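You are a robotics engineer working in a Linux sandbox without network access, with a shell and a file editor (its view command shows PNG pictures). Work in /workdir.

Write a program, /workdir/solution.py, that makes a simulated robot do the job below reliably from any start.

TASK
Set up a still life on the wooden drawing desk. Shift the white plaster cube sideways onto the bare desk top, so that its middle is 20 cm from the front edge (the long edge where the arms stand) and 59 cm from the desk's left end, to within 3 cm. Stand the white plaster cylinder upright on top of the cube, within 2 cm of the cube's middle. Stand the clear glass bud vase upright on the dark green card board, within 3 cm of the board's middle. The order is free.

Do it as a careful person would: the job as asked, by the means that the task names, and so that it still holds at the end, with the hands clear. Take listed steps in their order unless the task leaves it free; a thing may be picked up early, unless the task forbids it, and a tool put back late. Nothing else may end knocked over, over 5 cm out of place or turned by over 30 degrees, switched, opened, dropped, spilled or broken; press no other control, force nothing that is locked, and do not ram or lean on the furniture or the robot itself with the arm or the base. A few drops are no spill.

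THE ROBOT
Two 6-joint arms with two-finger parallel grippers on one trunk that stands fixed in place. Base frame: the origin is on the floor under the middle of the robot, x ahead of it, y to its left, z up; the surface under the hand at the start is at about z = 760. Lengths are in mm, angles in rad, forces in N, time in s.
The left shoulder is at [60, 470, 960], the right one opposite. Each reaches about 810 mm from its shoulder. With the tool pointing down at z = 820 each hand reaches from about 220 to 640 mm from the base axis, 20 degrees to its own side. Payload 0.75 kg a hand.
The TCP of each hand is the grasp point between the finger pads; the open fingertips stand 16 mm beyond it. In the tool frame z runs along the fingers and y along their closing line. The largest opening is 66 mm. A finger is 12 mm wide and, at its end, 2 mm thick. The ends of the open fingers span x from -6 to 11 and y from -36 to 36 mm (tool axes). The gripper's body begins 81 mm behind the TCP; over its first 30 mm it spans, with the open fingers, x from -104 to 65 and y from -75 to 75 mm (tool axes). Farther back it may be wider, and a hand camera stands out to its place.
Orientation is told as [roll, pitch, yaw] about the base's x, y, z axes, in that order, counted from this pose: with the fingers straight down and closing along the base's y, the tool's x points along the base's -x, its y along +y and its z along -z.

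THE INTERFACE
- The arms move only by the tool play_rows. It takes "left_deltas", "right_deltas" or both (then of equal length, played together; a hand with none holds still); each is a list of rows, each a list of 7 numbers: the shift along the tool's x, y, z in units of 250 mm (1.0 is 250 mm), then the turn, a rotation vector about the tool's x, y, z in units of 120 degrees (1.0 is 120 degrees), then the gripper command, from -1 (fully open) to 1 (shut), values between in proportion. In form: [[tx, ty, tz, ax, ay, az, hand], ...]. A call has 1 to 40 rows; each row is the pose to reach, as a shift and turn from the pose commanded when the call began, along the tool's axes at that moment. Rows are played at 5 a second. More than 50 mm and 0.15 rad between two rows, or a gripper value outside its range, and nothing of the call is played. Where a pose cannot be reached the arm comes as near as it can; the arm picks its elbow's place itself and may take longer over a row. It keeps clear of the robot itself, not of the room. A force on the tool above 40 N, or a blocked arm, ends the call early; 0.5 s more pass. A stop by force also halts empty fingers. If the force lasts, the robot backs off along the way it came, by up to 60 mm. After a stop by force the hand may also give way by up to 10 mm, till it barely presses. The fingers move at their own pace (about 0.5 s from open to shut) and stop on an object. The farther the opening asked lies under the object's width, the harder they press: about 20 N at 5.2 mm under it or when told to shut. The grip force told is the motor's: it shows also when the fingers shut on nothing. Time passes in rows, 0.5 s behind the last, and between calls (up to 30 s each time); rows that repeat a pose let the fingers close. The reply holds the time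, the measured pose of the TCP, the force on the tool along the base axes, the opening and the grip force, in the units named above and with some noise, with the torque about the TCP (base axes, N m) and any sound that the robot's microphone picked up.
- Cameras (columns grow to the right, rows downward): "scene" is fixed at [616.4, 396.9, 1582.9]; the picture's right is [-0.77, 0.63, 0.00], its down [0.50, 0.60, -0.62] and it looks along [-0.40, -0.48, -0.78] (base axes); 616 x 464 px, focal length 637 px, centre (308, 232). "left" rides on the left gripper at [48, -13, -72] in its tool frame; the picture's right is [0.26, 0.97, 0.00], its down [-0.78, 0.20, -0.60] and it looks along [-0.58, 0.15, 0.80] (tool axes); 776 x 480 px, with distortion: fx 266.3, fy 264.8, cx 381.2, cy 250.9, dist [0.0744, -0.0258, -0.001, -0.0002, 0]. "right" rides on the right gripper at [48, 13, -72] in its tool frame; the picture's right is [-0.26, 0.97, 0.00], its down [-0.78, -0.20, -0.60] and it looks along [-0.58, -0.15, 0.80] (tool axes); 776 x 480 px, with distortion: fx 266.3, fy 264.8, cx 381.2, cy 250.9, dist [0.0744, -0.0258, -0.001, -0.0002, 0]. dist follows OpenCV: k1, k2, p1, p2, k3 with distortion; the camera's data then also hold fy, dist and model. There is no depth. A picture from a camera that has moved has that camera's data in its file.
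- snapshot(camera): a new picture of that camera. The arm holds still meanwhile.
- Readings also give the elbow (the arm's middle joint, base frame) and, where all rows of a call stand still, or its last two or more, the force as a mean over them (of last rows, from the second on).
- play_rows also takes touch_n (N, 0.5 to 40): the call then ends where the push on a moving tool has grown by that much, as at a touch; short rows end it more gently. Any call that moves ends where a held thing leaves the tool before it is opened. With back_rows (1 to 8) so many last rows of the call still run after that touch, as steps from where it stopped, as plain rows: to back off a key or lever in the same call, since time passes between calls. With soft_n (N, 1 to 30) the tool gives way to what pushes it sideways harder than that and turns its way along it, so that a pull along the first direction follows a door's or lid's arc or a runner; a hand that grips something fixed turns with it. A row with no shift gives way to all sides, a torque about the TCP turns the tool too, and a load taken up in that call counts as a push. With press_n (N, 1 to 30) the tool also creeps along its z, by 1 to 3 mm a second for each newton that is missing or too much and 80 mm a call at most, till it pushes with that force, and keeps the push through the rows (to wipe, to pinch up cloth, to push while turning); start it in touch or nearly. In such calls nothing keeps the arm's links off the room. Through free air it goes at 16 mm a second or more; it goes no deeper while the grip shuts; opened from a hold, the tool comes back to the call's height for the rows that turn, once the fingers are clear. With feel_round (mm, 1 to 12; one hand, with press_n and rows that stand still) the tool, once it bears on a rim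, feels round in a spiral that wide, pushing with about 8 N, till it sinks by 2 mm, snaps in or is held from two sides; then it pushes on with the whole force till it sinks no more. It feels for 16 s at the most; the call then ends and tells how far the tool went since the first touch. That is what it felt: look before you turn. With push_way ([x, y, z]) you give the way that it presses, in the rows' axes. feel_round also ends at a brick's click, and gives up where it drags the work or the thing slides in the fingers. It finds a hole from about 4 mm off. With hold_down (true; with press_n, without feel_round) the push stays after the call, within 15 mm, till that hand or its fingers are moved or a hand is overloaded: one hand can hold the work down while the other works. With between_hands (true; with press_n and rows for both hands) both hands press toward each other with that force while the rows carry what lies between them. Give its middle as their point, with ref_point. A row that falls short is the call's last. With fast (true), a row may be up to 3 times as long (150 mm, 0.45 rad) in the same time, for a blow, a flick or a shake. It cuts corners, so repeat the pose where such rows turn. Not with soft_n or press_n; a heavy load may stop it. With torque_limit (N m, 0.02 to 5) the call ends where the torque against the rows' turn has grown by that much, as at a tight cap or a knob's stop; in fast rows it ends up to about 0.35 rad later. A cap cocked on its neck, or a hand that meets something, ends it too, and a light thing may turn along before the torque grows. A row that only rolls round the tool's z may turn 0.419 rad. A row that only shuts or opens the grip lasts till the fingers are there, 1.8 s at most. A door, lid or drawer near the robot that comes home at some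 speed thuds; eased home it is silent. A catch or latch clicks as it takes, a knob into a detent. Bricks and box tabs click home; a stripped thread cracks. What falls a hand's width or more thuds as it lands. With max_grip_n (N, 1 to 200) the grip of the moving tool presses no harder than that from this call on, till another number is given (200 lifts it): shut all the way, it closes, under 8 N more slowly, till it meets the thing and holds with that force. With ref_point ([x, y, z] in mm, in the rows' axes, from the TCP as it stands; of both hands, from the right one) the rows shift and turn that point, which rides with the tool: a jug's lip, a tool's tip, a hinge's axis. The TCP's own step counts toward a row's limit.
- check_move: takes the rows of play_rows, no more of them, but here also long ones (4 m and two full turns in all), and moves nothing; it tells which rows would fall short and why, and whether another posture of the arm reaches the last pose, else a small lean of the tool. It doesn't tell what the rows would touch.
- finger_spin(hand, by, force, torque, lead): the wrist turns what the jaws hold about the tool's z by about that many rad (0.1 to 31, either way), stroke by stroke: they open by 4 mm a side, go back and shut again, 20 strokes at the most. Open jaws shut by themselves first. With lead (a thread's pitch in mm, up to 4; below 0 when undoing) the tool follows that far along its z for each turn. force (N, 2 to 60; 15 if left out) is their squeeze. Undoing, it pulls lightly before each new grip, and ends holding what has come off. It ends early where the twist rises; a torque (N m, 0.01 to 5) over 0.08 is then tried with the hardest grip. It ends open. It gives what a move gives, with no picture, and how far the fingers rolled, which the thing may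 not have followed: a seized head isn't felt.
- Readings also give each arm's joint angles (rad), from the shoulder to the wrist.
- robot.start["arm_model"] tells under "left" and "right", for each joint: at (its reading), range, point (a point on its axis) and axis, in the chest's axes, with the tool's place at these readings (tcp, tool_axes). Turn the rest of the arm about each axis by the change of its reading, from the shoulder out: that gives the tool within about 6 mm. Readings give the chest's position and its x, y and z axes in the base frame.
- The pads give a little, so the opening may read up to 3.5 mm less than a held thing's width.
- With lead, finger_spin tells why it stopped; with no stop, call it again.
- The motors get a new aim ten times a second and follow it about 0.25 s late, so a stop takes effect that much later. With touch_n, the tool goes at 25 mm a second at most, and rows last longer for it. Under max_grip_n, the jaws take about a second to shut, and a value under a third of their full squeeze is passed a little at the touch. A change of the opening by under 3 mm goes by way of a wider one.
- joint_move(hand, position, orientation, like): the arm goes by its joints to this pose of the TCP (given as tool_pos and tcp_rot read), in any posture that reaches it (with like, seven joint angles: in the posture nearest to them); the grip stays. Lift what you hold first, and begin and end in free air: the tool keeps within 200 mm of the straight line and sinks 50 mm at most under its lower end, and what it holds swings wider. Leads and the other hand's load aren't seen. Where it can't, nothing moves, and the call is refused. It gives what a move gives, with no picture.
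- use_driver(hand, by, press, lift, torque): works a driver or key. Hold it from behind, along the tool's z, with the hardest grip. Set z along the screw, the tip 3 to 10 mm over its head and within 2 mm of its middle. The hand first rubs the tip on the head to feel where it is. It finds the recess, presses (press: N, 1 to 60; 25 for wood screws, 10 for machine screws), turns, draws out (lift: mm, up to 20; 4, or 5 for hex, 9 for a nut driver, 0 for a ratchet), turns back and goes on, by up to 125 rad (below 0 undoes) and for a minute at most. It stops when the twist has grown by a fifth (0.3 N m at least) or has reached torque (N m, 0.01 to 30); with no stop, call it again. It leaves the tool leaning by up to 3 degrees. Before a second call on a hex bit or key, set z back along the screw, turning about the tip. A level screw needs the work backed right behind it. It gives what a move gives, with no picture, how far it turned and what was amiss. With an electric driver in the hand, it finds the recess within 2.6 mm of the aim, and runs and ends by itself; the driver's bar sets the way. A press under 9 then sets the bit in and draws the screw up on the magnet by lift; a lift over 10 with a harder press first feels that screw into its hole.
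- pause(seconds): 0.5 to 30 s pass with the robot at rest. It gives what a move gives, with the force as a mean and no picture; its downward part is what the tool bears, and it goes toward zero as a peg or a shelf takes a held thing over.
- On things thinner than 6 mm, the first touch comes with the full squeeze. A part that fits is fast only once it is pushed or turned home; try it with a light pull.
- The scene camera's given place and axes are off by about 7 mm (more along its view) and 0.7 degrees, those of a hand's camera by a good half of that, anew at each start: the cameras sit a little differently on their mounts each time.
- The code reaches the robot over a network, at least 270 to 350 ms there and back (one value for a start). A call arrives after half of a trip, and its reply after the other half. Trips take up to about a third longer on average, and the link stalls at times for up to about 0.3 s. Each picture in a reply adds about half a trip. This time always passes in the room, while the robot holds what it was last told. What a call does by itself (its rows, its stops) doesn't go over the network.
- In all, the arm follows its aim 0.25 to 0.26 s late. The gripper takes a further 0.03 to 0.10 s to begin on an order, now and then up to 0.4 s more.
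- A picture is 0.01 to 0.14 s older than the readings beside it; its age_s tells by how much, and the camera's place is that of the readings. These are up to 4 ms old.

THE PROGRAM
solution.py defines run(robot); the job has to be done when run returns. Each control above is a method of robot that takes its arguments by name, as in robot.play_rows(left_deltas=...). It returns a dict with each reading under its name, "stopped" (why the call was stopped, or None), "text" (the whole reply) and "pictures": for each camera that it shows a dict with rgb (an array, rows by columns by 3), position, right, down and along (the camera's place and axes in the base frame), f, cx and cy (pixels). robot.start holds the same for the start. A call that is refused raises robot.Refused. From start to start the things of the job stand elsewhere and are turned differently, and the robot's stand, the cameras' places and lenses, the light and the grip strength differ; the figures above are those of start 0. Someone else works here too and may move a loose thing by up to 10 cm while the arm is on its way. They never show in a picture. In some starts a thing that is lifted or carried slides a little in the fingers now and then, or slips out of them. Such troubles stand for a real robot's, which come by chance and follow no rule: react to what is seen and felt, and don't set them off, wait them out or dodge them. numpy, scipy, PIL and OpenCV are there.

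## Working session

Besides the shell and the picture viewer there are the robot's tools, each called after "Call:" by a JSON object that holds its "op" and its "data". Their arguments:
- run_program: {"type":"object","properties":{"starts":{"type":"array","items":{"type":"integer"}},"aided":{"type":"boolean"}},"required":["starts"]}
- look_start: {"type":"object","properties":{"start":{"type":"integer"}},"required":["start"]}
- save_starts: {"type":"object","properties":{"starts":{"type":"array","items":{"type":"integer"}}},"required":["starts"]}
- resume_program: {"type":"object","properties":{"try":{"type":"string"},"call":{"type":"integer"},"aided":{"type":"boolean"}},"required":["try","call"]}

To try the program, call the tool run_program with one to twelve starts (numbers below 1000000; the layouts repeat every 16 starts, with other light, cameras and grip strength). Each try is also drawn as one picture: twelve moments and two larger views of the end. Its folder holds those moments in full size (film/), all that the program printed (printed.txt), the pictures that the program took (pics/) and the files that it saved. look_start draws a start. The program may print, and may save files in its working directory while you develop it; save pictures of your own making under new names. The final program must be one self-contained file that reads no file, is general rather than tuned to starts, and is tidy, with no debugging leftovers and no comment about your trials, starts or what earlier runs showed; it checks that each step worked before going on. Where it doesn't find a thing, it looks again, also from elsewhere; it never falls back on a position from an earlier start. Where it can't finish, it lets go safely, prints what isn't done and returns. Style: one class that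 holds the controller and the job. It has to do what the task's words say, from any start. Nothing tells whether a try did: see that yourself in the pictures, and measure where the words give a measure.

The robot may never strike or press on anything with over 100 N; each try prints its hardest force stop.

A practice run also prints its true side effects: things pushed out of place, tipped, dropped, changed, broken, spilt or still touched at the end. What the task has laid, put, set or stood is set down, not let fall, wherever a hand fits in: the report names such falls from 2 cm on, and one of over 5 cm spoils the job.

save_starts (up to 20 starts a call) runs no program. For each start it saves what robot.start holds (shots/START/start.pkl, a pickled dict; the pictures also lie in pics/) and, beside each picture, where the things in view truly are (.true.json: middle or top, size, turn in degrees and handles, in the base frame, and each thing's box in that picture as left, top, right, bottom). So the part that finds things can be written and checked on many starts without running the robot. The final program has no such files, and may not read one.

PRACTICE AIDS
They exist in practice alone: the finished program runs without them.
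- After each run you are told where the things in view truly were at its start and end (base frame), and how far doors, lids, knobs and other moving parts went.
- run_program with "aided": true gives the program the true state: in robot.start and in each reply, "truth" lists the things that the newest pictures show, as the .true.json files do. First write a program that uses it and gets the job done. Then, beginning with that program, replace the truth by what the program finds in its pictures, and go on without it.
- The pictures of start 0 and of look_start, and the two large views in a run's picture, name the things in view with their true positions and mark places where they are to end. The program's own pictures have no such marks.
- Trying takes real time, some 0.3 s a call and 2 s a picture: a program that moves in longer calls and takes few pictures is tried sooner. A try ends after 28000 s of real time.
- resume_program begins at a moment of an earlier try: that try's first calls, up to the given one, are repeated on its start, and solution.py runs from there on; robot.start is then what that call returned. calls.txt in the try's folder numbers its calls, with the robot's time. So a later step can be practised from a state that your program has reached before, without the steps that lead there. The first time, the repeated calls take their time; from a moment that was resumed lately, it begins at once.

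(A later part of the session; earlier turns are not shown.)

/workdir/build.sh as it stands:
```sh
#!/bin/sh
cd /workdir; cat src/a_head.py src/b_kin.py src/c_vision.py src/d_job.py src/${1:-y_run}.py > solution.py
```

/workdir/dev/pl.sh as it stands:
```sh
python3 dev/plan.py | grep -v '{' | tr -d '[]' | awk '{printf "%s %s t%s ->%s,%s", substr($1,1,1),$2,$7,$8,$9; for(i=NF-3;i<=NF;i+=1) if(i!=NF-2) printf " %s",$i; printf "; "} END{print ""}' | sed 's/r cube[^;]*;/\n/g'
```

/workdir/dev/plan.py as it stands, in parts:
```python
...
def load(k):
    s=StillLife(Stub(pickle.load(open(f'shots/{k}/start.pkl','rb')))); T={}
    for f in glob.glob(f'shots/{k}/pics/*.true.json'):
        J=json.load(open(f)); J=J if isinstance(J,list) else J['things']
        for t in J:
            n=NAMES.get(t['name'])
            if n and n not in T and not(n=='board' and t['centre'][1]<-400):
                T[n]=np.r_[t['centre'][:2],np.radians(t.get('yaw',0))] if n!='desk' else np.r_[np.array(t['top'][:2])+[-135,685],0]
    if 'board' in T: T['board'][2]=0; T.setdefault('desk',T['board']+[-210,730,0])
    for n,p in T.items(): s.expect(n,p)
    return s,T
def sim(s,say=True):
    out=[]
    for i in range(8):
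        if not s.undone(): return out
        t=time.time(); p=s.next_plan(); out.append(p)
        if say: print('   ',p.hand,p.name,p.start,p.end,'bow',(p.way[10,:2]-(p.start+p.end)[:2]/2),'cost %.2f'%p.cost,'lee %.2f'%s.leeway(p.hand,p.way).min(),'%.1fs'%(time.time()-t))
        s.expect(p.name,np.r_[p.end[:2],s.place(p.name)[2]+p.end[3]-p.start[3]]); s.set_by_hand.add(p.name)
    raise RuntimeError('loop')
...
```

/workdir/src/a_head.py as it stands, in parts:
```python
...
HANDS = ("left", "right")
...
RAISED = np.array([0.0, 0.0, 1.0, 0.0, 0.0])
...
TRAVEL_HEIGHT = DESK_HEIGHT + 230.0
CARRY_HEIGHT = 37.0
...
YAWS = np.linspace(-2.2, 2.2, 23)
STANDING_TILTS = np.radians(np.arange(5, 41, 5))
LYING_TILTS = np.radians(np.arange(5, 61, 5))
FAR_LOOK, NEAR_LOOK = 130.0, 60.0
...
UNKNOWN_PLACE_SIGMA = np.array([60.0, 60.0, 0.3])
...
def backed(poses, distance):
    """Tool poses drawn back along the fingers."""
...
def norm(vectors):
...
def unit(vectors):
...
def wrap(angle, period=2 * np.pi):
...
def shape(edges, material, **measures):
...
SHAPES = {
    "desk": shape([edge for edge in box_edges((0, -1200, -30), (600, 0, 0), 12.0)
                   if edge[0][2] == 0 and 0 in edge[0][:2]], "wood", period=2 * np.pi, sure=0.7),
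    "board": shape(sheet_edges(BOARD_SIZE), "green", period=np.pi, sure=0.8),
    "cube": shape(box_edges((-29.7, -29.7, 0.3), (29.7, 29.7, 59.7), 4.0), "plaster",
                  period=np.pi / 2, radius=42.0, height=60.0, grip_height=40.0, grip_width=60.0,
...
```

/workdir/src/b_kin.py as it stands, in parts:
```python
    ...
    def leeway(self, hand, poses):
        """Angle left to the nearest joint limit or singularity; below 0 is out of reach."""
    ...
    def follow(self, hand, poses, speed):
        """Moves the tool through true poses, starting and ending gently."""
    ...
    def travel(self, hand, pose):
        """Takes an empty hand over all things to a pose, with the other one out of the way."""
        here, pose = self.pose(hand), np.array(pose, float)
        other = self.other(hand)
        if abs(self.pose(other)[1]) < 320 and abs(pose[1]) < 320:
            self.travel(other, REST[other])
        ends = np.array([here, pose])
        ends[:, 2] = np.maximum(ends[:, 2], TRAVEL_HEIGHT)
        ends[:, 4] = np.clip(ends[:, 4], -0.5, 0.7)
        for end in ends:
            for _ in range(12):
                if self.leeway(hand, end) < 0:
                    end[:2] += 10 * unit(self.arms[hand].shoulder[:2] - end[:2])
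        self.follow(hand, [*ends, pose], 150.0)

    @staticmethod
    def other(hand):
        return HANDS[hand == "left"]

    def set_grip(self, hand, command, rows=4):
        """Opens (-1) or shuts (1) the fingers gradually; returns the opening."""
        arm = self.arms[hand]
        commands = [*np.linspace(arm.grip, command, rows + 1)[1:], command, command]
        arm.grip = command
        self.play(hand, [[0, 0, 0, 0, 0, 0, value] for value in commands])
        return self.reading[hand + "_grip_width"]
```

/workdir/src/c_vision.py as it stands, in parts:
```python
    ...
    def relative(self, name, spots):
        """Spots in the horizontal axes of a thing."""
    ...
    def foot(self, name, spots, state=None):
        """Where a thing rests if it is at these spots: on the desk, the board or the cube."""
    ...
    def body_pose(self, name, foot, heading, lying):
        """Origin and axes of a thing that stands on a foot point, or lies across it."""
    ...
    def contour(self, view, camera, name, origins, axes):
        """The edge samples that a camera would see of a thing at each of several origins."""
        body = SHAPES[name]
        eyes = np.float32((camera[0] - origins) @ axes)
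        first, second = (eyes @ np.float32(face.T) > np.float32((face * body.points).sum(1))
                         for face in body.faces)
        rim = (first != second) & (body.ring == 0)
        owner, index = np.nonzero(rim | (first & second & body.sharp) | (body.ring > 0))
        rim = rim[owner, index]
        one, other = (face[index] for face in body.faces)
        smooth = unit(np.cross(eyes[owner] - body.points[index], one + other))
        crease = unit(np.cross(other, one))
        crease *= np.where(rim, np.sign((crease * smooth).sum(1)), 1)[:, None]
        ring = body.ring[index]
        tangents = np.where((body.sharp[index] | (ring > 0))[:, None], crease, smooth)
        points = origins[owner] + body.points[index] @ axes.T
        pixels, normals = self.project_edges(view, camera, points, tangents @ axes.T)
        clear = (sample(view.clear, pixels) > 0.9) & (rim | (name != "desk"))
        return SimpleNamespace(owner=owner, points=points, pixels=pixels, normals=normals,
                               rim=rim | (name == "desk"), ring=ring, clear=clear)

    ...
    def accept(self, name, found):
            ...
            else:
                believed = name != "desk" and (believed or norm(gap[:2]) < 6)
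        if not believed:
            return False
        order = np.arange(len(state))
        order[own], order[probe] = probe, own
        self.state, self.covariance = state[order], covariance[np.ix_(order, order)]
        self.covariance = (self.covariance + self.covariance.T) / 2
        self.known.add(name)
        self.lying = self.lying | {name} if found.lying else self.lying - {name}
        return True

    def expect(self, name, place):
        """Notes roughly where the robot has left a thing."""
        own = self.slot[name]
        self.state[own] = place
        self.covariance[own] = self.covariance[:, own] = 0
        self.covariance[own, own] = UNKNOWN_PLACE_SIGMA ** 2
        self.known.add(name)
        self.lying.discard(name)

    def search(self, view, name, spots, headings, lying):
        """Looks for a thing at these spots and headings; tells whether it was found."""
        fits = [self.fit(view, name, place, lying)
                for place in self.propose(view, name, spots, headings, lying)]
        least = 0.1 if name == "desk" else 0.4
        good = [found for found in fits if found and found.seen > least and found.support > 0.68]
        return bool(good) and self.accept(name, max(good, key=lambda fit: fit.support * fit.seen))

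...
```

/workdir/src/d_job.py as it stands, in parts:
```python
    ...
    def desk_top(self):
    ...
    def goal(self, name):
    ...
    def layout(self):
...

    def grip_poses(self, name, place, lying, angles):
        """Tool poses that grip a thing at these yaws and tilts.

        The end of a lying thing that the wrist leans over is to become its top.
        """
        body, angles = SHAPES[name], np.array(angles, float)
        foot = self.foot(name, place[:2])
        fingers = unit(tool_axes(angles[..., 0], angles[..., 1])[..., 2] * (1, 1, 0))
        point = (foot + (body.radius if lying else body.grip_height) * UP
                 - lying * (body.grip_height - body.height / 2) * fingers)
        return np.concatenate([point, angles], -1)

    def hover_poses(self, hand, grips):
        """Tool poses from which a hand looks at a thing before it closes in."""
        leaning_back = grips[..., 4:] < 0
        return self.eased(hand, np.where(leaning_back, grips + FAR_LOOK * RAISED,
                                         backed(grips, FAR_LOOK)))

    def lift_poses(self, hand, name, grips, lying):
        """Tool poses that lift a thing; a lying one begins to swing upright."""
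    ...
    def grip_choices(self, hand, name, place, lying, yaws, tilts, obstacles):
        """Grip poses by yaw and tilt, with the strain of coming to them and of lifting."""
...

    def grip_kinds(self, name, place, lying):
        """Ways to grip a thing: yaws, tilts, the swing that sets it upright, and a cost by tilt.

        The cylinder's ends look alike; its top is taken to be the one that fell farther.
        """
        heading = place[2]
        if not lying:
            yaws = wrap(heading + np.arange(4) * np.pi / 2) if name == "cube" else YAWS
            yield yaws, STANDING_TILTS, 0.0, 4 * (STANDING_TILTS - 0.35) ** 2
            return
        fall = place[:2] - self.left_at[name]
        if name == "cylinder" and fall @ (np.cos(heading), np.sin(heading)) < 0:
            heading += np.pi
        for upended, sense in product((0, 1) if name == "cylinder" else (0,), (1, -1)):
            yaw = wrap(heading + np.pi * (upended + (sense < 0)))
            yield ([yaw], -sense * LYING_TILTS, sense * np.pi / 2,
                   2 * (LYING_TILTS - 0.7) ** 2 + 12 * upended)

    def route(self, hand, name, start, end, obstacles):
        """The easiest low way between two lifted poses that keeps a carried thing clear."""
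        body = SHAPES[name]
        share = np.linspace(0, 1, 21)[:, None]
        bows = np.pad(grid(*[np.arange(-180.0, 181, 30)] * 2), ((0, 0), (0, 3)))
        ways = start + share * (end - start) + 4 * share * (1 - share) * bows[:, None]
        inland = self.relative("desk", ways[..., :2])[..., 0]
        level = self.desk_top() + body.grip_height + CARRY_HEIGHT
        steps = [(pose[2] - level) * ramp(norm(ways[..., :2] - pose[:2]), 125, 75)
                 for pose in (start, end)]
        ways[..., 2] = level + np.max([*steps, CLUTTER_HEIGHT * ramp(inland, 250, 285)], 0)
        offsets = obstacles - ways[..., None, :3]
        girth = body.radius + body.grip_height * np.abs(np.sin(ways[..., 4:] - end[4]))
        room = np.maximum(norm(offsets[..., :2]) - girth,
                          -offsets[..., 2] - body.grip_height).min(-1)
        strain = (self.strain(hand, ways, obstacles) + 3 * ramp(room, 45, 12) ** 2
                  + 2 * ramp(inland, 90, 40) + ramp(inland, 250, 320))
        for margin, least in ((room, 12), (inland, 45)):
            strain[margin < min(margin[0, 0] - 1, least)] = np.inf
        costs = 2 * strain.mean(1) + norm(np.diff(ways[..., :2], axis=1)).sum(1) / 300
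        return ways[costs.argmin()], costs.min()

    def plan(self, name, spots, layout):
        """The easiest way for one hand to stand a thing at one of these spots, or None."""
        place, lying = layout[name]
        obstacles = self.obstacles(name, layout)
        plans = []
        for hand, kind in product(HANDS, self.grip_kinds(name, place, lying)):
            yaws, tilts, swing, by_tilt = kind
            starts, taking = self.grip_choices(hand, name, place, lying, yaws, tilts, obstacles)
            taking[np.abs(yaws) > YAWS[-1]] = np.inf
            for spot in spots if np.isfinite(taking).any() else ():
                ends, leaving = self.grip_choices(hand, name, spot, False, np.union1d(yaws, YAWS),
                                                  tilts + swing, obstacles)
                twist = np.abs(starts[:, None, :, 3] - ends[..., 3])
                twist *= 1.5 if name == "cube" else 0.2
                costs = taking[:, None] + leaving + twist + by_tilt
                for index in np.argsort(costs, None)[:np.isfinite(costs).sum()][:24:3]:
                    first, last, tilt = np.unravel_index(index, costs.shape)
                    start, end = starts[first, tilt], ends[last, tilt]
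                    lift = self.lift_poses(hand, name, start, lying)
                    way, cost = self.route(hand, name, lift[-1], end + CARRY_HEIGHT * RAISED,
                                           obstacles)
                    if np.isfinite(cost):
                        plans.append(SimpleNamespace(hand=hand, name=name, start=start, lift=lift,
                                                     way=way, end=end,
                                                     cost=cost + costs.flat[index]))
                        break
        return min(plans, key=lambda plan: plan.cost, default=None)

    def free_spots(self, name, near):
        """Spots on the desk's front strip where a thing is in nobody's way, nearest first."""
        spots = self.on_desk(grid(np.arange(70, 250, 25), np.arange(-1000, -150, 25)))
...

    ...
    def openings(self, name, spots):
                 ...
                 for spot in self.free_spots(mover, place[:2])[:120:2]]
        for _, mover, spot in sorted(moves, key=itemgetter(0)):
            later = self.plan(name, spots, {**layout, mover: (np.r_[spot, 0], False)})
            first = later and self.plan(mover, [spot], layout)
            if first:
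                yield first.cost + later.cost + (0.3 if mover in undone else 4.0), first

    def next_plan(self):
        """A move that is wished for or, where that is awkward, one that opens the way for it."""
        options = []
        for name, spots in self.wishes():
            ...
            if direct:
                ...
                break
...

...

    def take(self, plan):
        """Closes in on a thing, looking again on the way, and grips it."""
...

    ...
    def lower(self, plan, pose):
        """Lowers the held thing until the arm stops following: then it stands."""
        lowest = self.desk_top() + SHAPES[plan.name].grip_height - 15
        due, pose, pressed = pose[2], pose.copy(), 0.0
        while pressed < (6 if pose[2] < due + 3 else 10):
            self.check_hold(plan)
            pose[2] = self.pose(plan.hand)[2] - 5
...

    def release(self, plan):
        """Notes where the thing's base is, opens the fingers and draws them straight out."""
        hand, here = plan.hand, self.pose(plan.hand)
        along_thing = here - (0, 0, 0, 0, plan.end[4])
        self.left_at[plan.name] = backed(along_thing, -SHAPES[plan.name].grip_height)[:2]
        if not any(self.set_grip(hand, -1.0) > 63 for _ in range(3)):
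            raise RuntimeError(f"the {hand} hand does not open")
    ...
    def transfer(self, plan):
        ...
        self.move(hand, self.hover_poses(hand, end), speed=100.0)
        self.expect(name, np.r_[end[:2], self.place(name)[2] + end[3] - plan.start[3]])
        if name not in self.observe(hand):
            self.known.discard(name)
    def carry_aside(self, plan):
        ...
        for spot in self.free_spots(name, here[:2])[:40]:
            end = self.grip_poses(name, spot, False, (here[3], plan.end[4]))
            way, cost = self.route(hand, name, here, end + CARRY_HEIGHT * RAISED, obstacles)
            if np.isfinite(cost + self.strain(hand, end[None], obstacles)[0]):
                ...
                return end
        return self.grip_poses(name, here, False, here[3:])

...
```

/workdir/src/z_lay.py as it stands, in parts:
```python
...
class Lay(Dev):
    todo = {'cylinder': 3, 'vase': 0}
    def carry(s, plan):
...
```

View /workdir/view/rep.png

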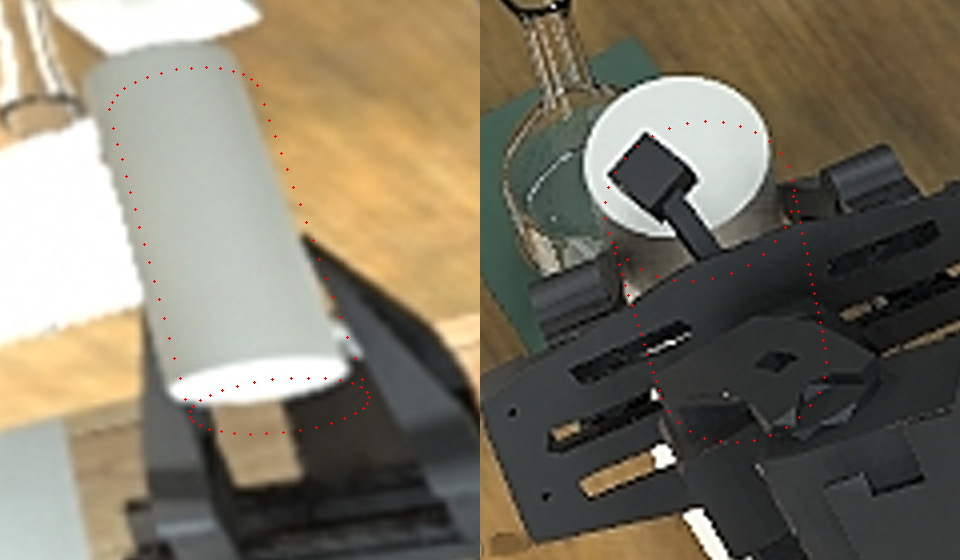

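```bash
cd /workdir && cp -r src src_v3 && python3 - <<'E'
p='src/b_kin.py'; t=open(p).read()
a=t.index('        ends = np.array([here, pose])'); b=t.index('    @staticmethod\n    def other')
t=t[:a]+'''        way = np.linspace(here, pose, 7)
        way[:, 2] = np.maximum(way[:, 2], TRAVEL_HEIGHT)
        way[:, 4] = np.clip(way[:, 4], -0.5, 0.7)
        for _ in range(12):
            far = self.leeway(hand, way) < 0
            way[far, :2] += 10 * unit(self.arms[hand].shoulder[:2] - way[far, :2])
        self.follow(hand, [*way, pose], 150.0)

'''+t[b:]
open(p,'w').write(t)

p='src/c_vision.py'; t=open(p).read()
a=t.index('    def expect('); b=t.index('    def search(')
t=t[:a]+'''    def expect(self, name, place, lying):
        """Notes roughly where the robot has left a thing."""
        own = self.slot[name]
        self.state[own] = place
        self.covariance[own] = self.covariance[:, own] = 0
        self.covariance[own, own] = UNKNOWN_PLACE_SIGMA ** 2
        self.note(name, lying)

    def note(self, name, lying):
        """Marks a thing as known. The cylinder's ends look alike: its top fell the farther."""
        self.known.add(name)
        self.lying = self.lying | {name} if lying else self.lying - {name}
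        if lying and name == "cylinder" and self.relative(name, self.left_at[name])[0] > 0:
            self.state[self.slot[name][2]] += np.pi

'''+t[b:]
t=t.replace('''        self.known.add(name)
        self.lying = self.lying | {name} if found.lying else self.lying - {name}
        return True''','''        self.note(name, found.lying)
        return True''')
open(p,'w').write(t)

p='src/d_job.py'; t=open(p).read()
a=t.index('    def grip_poses'); b=t.index('    def hover_poses')
t=t[:a]+'''    def grip_poses(self, name, place, lying, angles):
        """Tool poses that grip a thing at these yaws and tilts."""
        origin, axes = self.body_pose(name, self.foot(name, place[:2]), place[2], lying)
        point = origin + SHAPES[name].grip_height * axes[:, 2]
        return np.concatenate([np.broadcast_to(point, (*np.shape(angles)[:-1], 3)), angles], -1)

'''+t[b:]
a=t.index('    def grip_kinds'); b=t.index('    def route(')
t=t[:a]+'''    @staticmethod
    def grip_kinds(name, heading, lying, lay):
        """Yaws and tilts at which a thing can be gripped, and the swing that sets it upright."""
        if not lying:
            yaws = wrap(heading + np.arange(4) * np.pi / 2) if name == "cube" else YAWS
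            return [(yaws[np.abs(yaws) <= YAWS[-1]], TILTS, 0.0)]
        sides = (wrap(heading), 1), (wrap(heading + np.pi), -1)
        return [([yaw], TILTS if lay else -sense * RAISING_TILTS, sense * np.pi / 2)
                for yaw, sense in sides if abs(yaw) <= YAWS[-1]]

'''+t[b:]
t=t.replace('def route(self, hand, name, start, end, obstacles):','def route(self, plan, start, end, obstacles):')
t=t.replace('''        body = SHAPES[name]
        share = np.linspace(0, 1, 21)''','''        hand, body = plan.hand, SHAPES[plan.name]
        share = np.linspace(0, 1, 21)''').replace('ways[..., 4:] - end[4]','ways[..., 4:] - plan.upright')
a=t.index('    def plan('); b=t.index('    def free_spots')
t=t[:a]+'''    def plan(self, name, spots, layout, lay=False):
        """The easiest way for one hand to stand (or lay) a thing at one of these spots, or None."""
        place, lying = layout[name]
        obstacles = self.obstacles(name, layout)
        kinds, plans = self.grip_kinds(name, place[2], lying, lay), []
        for hand, (yaws, tilts, swing) in product(HANDS, kinds):
            starts, taking = self.grip_choices(hand, name, place, lying, yaws, tilts, obstacles)
            end_yaws, end_tilts = (yaws, tilts) if lay else (np.union1d(yaws, YAWS), tilts + swing)
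            taking += 2 * (np.abs(tilts) - 0.35) ** 2 + 2 * (np.abs(end_tilts) - 0.35) ** 2
            for spot in spots if np.isfinite(taking).any() else ():
                ends, leaving = self.grip_choices(hand, name, np.r_[spot, place[2]], lay,
                                                  end_yaws, end_tilts, obstacles)
                twist = np.abs(starts[:, None, :, 3] - ends[..., 3])
                costs = taking[:, None] + leaving + (1.5 if name == "cube" else 0.2) * twist
                for index in np.argsort(costs, None)[:np.isfinite(costs).sum()][:24:3]:
                    first, last, tilt = np.unravel_index(index, costs.shape)
                    plan = SimpleNamespace(hand=hand, name=name, lay=lay, start=starts[first, tilt],
                                           end=ends[last, tilt], upright=tilts[tilt] + swing)
                    plan.lift = self.lift_poses(hand, name, plan.start, lying)
                    plan.way, cost = self.route(plan, plan.lift[-1], plan.end, obstacles)
                    plan.cost = cost + costs.flat[index]
                    if np.isfinite(cost):
                        plans.append(plan)
                        break
        return min(plans, key=lambda plan: plan.cost, default=None)

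'''+t[b:]
t=t.replace('''        """The easiest low way between two lifted poses that keeps a carried thing clear."""
        hand, body = plan.hand, SHAPES[plan.name]
''','''        """The easiest low, clear way for a lifted thing to just above an end pose, and its cost."""
        hand, body, end = plan.hand, SHAPES[plan.name], end + CARRY_HEIGHT * RAISED
''')
a=t.index('        for _, mover, spot in sorted(moves'); b=t.index('    def next_plan')
t=t[:a]+'''        for _, mover, spot in sorted(moves, key=itemgetter(0)):
            place, lying = layout[mover]
            for lay in sorted({False, lying}):
                later = self.plan(name, spots, {**layout, mover: (np.r_[spot, place[2]], lay)})
                first = later and self.plan(mover, [spot], layout, lay)
                if first:
                    yield first.cost + later.cost + (0.3 if mover in undone else 4.0), first

'''+t[b:]
t=t.replace('''        lowest = self.desk_top() + SHAPES[plan.name].grip_height - 15
        due, pose, pressed = pose[2], pose.copy(), 0.0
''','''        due, pose, pressed = pose[2], pose.copy(), 0.0
        lowest = min(due, self.desk_top() + SHAPES[plan.name].grip_height) - 15
''')
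t=t.replace('here - (0, 0, 0, 0, plan.end[4])','here - (0, 0, 0, 0, plan.upright)')
t=t.replace('''        self.expect(name, np.r_[end[:2], self.place(name)[2] + end[3] - plan.start[3]])
''','''        middle = self.along_thing(plan, end, SHAPES[name].height / 2)
        self.expect(name, np.r_[middle, self.place(name)[2] + end[3] - plan.start[3]], plan.lay)
''')
t=t.replace('''        hand, here = plan.hand, self.pose(plan.hand)
        along_thing = here - (0, 0, 0, 0, plan.upright)
        self.left_at[plan.name] = backed(along_thing, -SHAPES[plan.name].grip_height)[:2]
''','''        hand = plan.hand
        self.left_at[plan.name] = self.along_thing(plan, self.pose(hand), 0.0)
''')
t=t.replace('''    def take(self''','''    @staticmethod
    def along_thing(plan, pose, height):
        """The spot under a point of the held thing's axis, given by its height over the base."""
        return backed(pose - (0, 0, 0, 0, plan.upright), height - SHAPES[plan.name].grip_height)[:2]

    def take(self''')
t=t.replace('spot, False, (here[3], plan.end[4]))','np.r_[spot, 0], False, (here[3], plan.upright))').replace('self.route(hand, name, here, end + CARRY_HEIGHT * RAISED, obstacles)','self.route(plan, here, end, obstacles)')
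t=t.replace('return self.grip_poses(name, here, False, here[3:])','return np.r_[here[:2], plan.end[2], here[3:]]')
open(p,'w').write(t)
p='src/a_head.py'; t=open(p).read()
t=t.replace('STANDING_TILTS','TILTS').replace('LYING_TILTS','RAISING_TILTS')
open(p,'w').write(t)

t=open('dev/plan.py').read()
t=t.replace('s.expect(n,p)','s.expect(n,p,False)').replace("s.expect(p.name,np.r_[p.end[:2],s.place(p.name)[2]+p.end[3]-p.start[3]]);","s.left_at[p.name]=s.along_thing(p,p.end,0); s.expect(p.name,np.r_[s.along_thing(p,p.end,SHAPES[p.name].height/2),s.place(p.name)[2]+p.end[3]-p.start[3]],p.lay);")
open('dev/plan.py','w').write(t)
E
cat > dev/ly.py <<'E'
import sys; sys.path.insert(0,'dev')
from plan import *
from multiprocessing import Pool
def one(a):
    name,i=a; rng=np.random.default_rng(i)
    s,T=load(1 if i%2 else 4); g=s.goal('cube'); s.expect('cube',np.r_[g,0],False); s.set_by_hand.add('cube')
    o='vase' if name=='cylinder' else 'cylinder'; s.expect(o,np.r_[s.goal(o),0],False); s.set_by_hand.add(o)
    while 1:
        p=g+[rng.uniform(-150,110),rng.uniform(-80 if name=='cylinder' else -220,250)]
        if norm(p-g)>(90 if name=='cylinder' else 130) and (name=='vase' or norm(p-s.goal('vase'))>100): break
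    h=rng.uniform(-np.pi,np.pi) if name=='vase' else np.arctan2(*(p-g)[::-1])+rng.uniform(-1.3,1.3)
    s.left_at[name]=p-[np.cos(h),np.sin(h)]; s.expect(name,np.r_[p,h],True); t=time.time()
    try: r=' '.join(f'{P.hand[0]}{P.name[:3]}{"L"*P.lay}{np.degrees(P.start[4]):.0f}/{P.cost:.1f}' for P in sim(s,False))
    except RuntimeError as e: r='FAIL '+str(e)[:8]
    return f'{(p-g)[0]:.0f},{(p-g)[1]:.0f},{np.degrees(h):.0f}: {r} {time.time()-t:.0f}s'
if __name__=='__main__':
  with Pool(4) as P:
    for name,n in(('cylinder',28),('vase',12)): print(' | '.join(P.map(one,[(name,i) for i in range(n)],1)),flush=True)
E
nproc; export OMP_NUM_THREADS=1 OPENBLAS_NUM_THREADS=1; time timeout 570 python3 dev/ly.py
```

```text
2
-139,-75,-105: rcyl-25/5.0 lcyl25/0.9 28s | -17,234,41: lcyl-25/2.5 0s | 6,160,41: lcyl-25/2.5 0s | -128,-2,-134: rcylL30/6.2 lcyl35/2.4 47s | 95,89,114: lcyl40/3.6 19s | 59,187,75: lcyl-30/3.0 19s | 107,129,76: lcyl35/3.2 22s | 13,216,128: lcyl25/3.3 12s | -65,246,78: lcyl35/2.7 1s | 7,177,120: lcyl-25/3.0 24s | 99,-11,42: FAIL there is 38s | -117,85,159: lcyl35/3.2 17s | -85,232,64: lcyl-25/2.7 1s | 75,202,116: lcyl35/2.9 20s | 33,204,102: lcyl40/2.5 0s | 30,189,58: lcyl-30/2.8 0s | -126,35,183: lcyl35/3.7 24s | -94,47,143: lcyl25/4.0 15s | -46,157,74: lcyl40/2.7 0s | -41,226,67: lcyl-25/2.6 0s | -77,72,81: lcyl40/3.5 25s | 53,120,97: lcyl-30/3.2 22s | -127,136,127: lcylL5/1.0 lcyl40/3.0 40s | 30,132,22: lcylL20/2.0 lcyl-25/2.5 23s | -3,108,147: lcyl25/4.7 22s | -108,-80,-186: rcyl45/4.7 rcyl30/1.1 24s | -132,155,177: lcyl35/3.0 15s | -118,27,231: rcylL30/5.9 lcyl35/2.4 23s
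-139,-212,113: rvas40/2.2 0s | -17,227,-128: lvas40/1.9 rvas35/2.0 25s | 62,-177,36: rvasL15/2.3 rvas-30/1.7 20s | -128,-109,108: rvas25/4.2 35s | 104,-182,39: rvasL20/2.9 rvas-25/1.9 34s | 59,160,6: FAIL there is 7s | 107,77,63: FAIL there is 36s | 13,202,99: lvas40/2.0 rvas30/1.6 28s | -65,244,-65: lvas-15/3.3 rvas30/1.4 62s | 7,145,78: lvas-30/3.4 rvas20/0.8 23s | 99,-122,118: FAIL there is 23s | 6,-207,-127: rvas45/1.9 0s
real	3m52.130s
user	6m41.487s
sys	0m21.632s
```

```bash
cd /workdir && sed -i 's/yield first.cost + later.cost + (0.3 if mover in undone else 4.0), first/bother = 0.3 + lay + 4 * (mover not in undone)\n                    yield first.cost + later.cost + bother, first/' src/d_job.py && sh dev/pl.sh | sed 's/ [0-9.]* [0-9.]*s;/;/g' && sed -i "s/todo = {'cylinder': 3, 'vase': 0}/todo = {'vase': 1}/" src/z_lay.py && ./build.sh z_lay
```

```text
 l vase t0.35 ->365.,20. 0.56; r vase t0.44 ->480.,-160. 0.94; l cylinder t0.61 ->470.,-20. 1.63; 
 l cylinder t0.61 ->470.,-20. 1.43; l vase t0.44 ->340.,-30. 1.20; r vase t0.35 ->480.,-160. 0.84; 
 l cylinder t0.44 ->420.,30. 0.89; l vase t0.44 ->315.,70. 1.24; r vase t0.52 ->430.,-110. 1.29; 
 l cylinder t0.44 ->420.,30. 0.79; l vase t0.61 ->315.,-80. 2.44; r vase t0.35 ->430.,-110. 0.40; 
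 l cylinder t0.44 ->420.,30. 0.80; l vase t0.44 ->315.,-30. 1.62; r vase t0.35 ->430.,-110. 0.49; 
 r cylinder t0.61 ->470.,-20. 1.31; l vase t0.44 ->340.,-30. 0.98; r vase t0.35 ->480.,-160. 0.84; 
 l vase t0.35 ->315.,70. 1.61; r vase t0.44 ->430.,-110. 1.00; l cylinder t0.44 ->420.,30. 0.90; 
 r vase t0.61 ->430.,-160. 2.48; l cylinder t0.52 ->420.,-20. 1.70; 
 r vase t0.7 ->430.,-160. 2.46; l cylinder t0.52 ->420.,-20. 0.90; 
 l vase t0.35 ->365.,70. 0.49; r vase t0.52 ->480.,-160. 1.38; l cylinder t0.61 ->470.,-20. 1.35; 
 l cylinder t0.52 ->470.,30. 1.05; l vase t0.35 ->340.,20. 0.99; r vase t0.35 ->480.,-110. 0.85; 
 l cylinder t0.52 ->420.,30. 1.03; l vase t0.44 ->315.,-5. 1.44; r vase t0.35 ->430.,-110. 0.60; 
 l vase t0.35 ->340.,95. 0.35; r vase t0.61 ->430.,-160. 1.66; l cylinder t0.52 ->420.,-20. 1.11; 
 r cylinder t0.44 ->420.,-20. 1.06; l vase t0.35 ->290.,20. 0.65; r vase t0.35 ->430.,-160. 1.05; 
 l cylinder t0.61 ->470.,-20. 1.48; l vase t0.35 ->340.,20. 0.85; r vase t0.44 ->480.,-160. 1.12; 
 l vase t0.61 ->430.,-60. 3.04; l cylinder t0.35 ->420.,80. 0.79; 
```

Call:
{"op": "run_program", "data": {"starts": [10,14]}}

```text
start 10: the program ran to its end; ended at 602 s after 255 calls; force stops 0; side effects: none; picture: runs/013_start10/film.png
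truly, at the start (base frame, mm): plaster cube middle [480.0, -110.0, 792.0], turned -90.0 degrees; desk front strip top [405.0, -65.0, 760.0], turned -90.0 degrees; plaster cylinder middle [359.0, 129.0, 810.0], turned 62.0 degrees; bud vase middle [494.0, 193.0, 835.0], turned 145.0 degrees; mount board middle [480.0, -110.0, 761.0], turned -90.0 degrees; push pin middle [605.0, 204.0, 773.0], turned -90.0 degrees; push pin middle [588.0, -161.0, 773.0], turned -90.0 degrees; push pin middle [588.0, -29.0, 773.0], turned -90.0 degrees; eraser middle [650.0, 45.0, 766.0], turned -20.0 degrees
truly, at the end (base frame, mm): plaster cube middle [473.0, 30.0, 790.0], turned -111.0 degrees; desk front strip top [405.0, -65.0, 760.0], turned -90.0 degrees; plaster cylinder middle [475.0, 29.0, 870.0], turned 11.0 degrees; bud vase middle [480.0, -113.0, 837.0], turned 132.0 degrees; mount board middle [480.0, -110.0, 761.0], turned -90.0 degrees; tool drawer middle [475.0, -370.0, 665.0], slid to 0.0 (shut 0.0, open 300.0); block magnet middle [613.0, 436.0, 763.0], turned -66.0 degrees; pen drawer middle [475.0, 240.0, 665.0], slid to 0.0 (shut 0.0, open 300.0); push pin middle [605.0, 204.0, 773.0], turned -90.0 degrees; push pin middle [588.0, -161.0, 773.0], turned -90.0 degrees; wing nut middle [630.0, 567.0, 816.0], turned -90.0 degrees; washer middle [630.0, 567.0, 804.0], turned -90.0 degrees; washer middle [630.0, 567.0, 802.0], turned -90.0 degrees; hex lock nut middle [630.0, 567.0, 797.0], turned -90.0 degrees
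truly, parts that move: tool drawer slides from 0 (shut) to 300 (open) mm: 0 at the start, 0 to 0 on the way, 0 at the end; pen drawer slides from 0 (shut) to 300 (open) mm: 0 at the start, 0 to 0 on the way, 0 at the end
Trouble: the place for the cylinder is not where it was.
Trouble: the right arm was stopped: stopped in row 5 (right hand): the held thing left the tool; the commanded pose is now the measured one.
Trouble: harness laid it down.
The still life is set up.

start 14: the program ran to its end; ended at 822 s after 214 calls; force stops 0; side effects: vase tipped; picture: runs/013_start14/film.png
truly, at the start (base frame, mm): plaster cube middle [480.0, -160.0, 792.0], turned -90.0 degrees; desk front strip top [405.0, -115.0, 760.0], turned -90.0 degrees; plaster cylinder middle [404.0, 125.0, 810.0], turned 92.0 degrees; bud vase middle [500.0, 176.0, 835.0], turned -175.0 degrees; mount board middle [480.0, -160.0, 761.0], turned -90.0 degrees; push pin middle [588.0, -211.0, 773.0], turned -90.0 degrees; push pin middle [588.0, -79.0, 773.0], turned -90.0 degrees
truly, at the end (base frame, mm): plaster cube middle [473.0, -17.0, 790.0], turned -90.0 degrees; desk front strip top [405.0, -115.0, 760.0], turned -90.0 degrees; plaster cylinder middle [473.0, -17.0, 870.0], turned 46.0 degrees; bud vase middle [371.0, 356.0, 826.0], turned 88.0 degrees; mount board middle [480.0, -160.0, 761.0], turned -90.0 degrees; tool drawer middle [475.0, -420.0, 665.0], slid to 0.0 (shut 0.0, open 300.0); push pin middle [588.0, -211.0, 773.0], turned -90.0 degrees; block magnet middle [613.0, 386.0, 763.0], turned -66.0 degrees; wing nut middle [630.0, 517.0, 816.0], turned -90.0 degrees; washer middle [630.0, 517.0, 804.0], turned -90.0 degrees; washer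 middle [630.0, 517.0, 802.0], turned -90.0 degrees; hex lock nut middle [630.0, 517.0, 797.0], turned -90.0 degrees
truly, parts that move: pen drawer slides from 0 (shut) to 300 (open) mm: 0 at the start, 0 to 0 on the way, 0 at the end; tool drawer slides from 0 (shut) to 300 (open) mm: 0 at the start, 0 to 0 on the way, 0 at the end
Trouble: harness laid it down.
Trouble: not found: vase.
Trouble: not found: vase.
Trouble: not found: vase.
Trouble: not found: vase.
Trouble: not found: vase.
Trouble: not found: vase.
Not done, or not seen in place: vase
```

```bash
cd /workdir && ls && wc -l src/* && cat build.sh && ls runs | tail -20
```

```text
build.sh
dev
pics
runs
shots
solution.py
src
src_old
src_v2
src_v3
start0
view
  198 src/a_head.py
  157 src/b_kin.py
  392 src/c_vision.py
  360 src/d_job.py
    4 src/y_run.py
   55 src/z_dev.py
   89 src/z_drop.py
   42 src/z_explore.py
   16 src/z_id.py
   75 src/z_lay.py
 1388 total
#!/bin/sh
cd /workdir; cat src/a_head.py src/b_kin.py src/c_vision.py src/d_job.py src/${1:-y_run}.py > solution.py
007_start7
007_start8
007_start9
008_start1
008_start10
008_start11
008_start12
008_start13
008_start14
009_start11
009_start13
010_start11
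010_start13
011_start15
011_start7
012_start15
012_start8
012_start9
013_start10
013_start14
```

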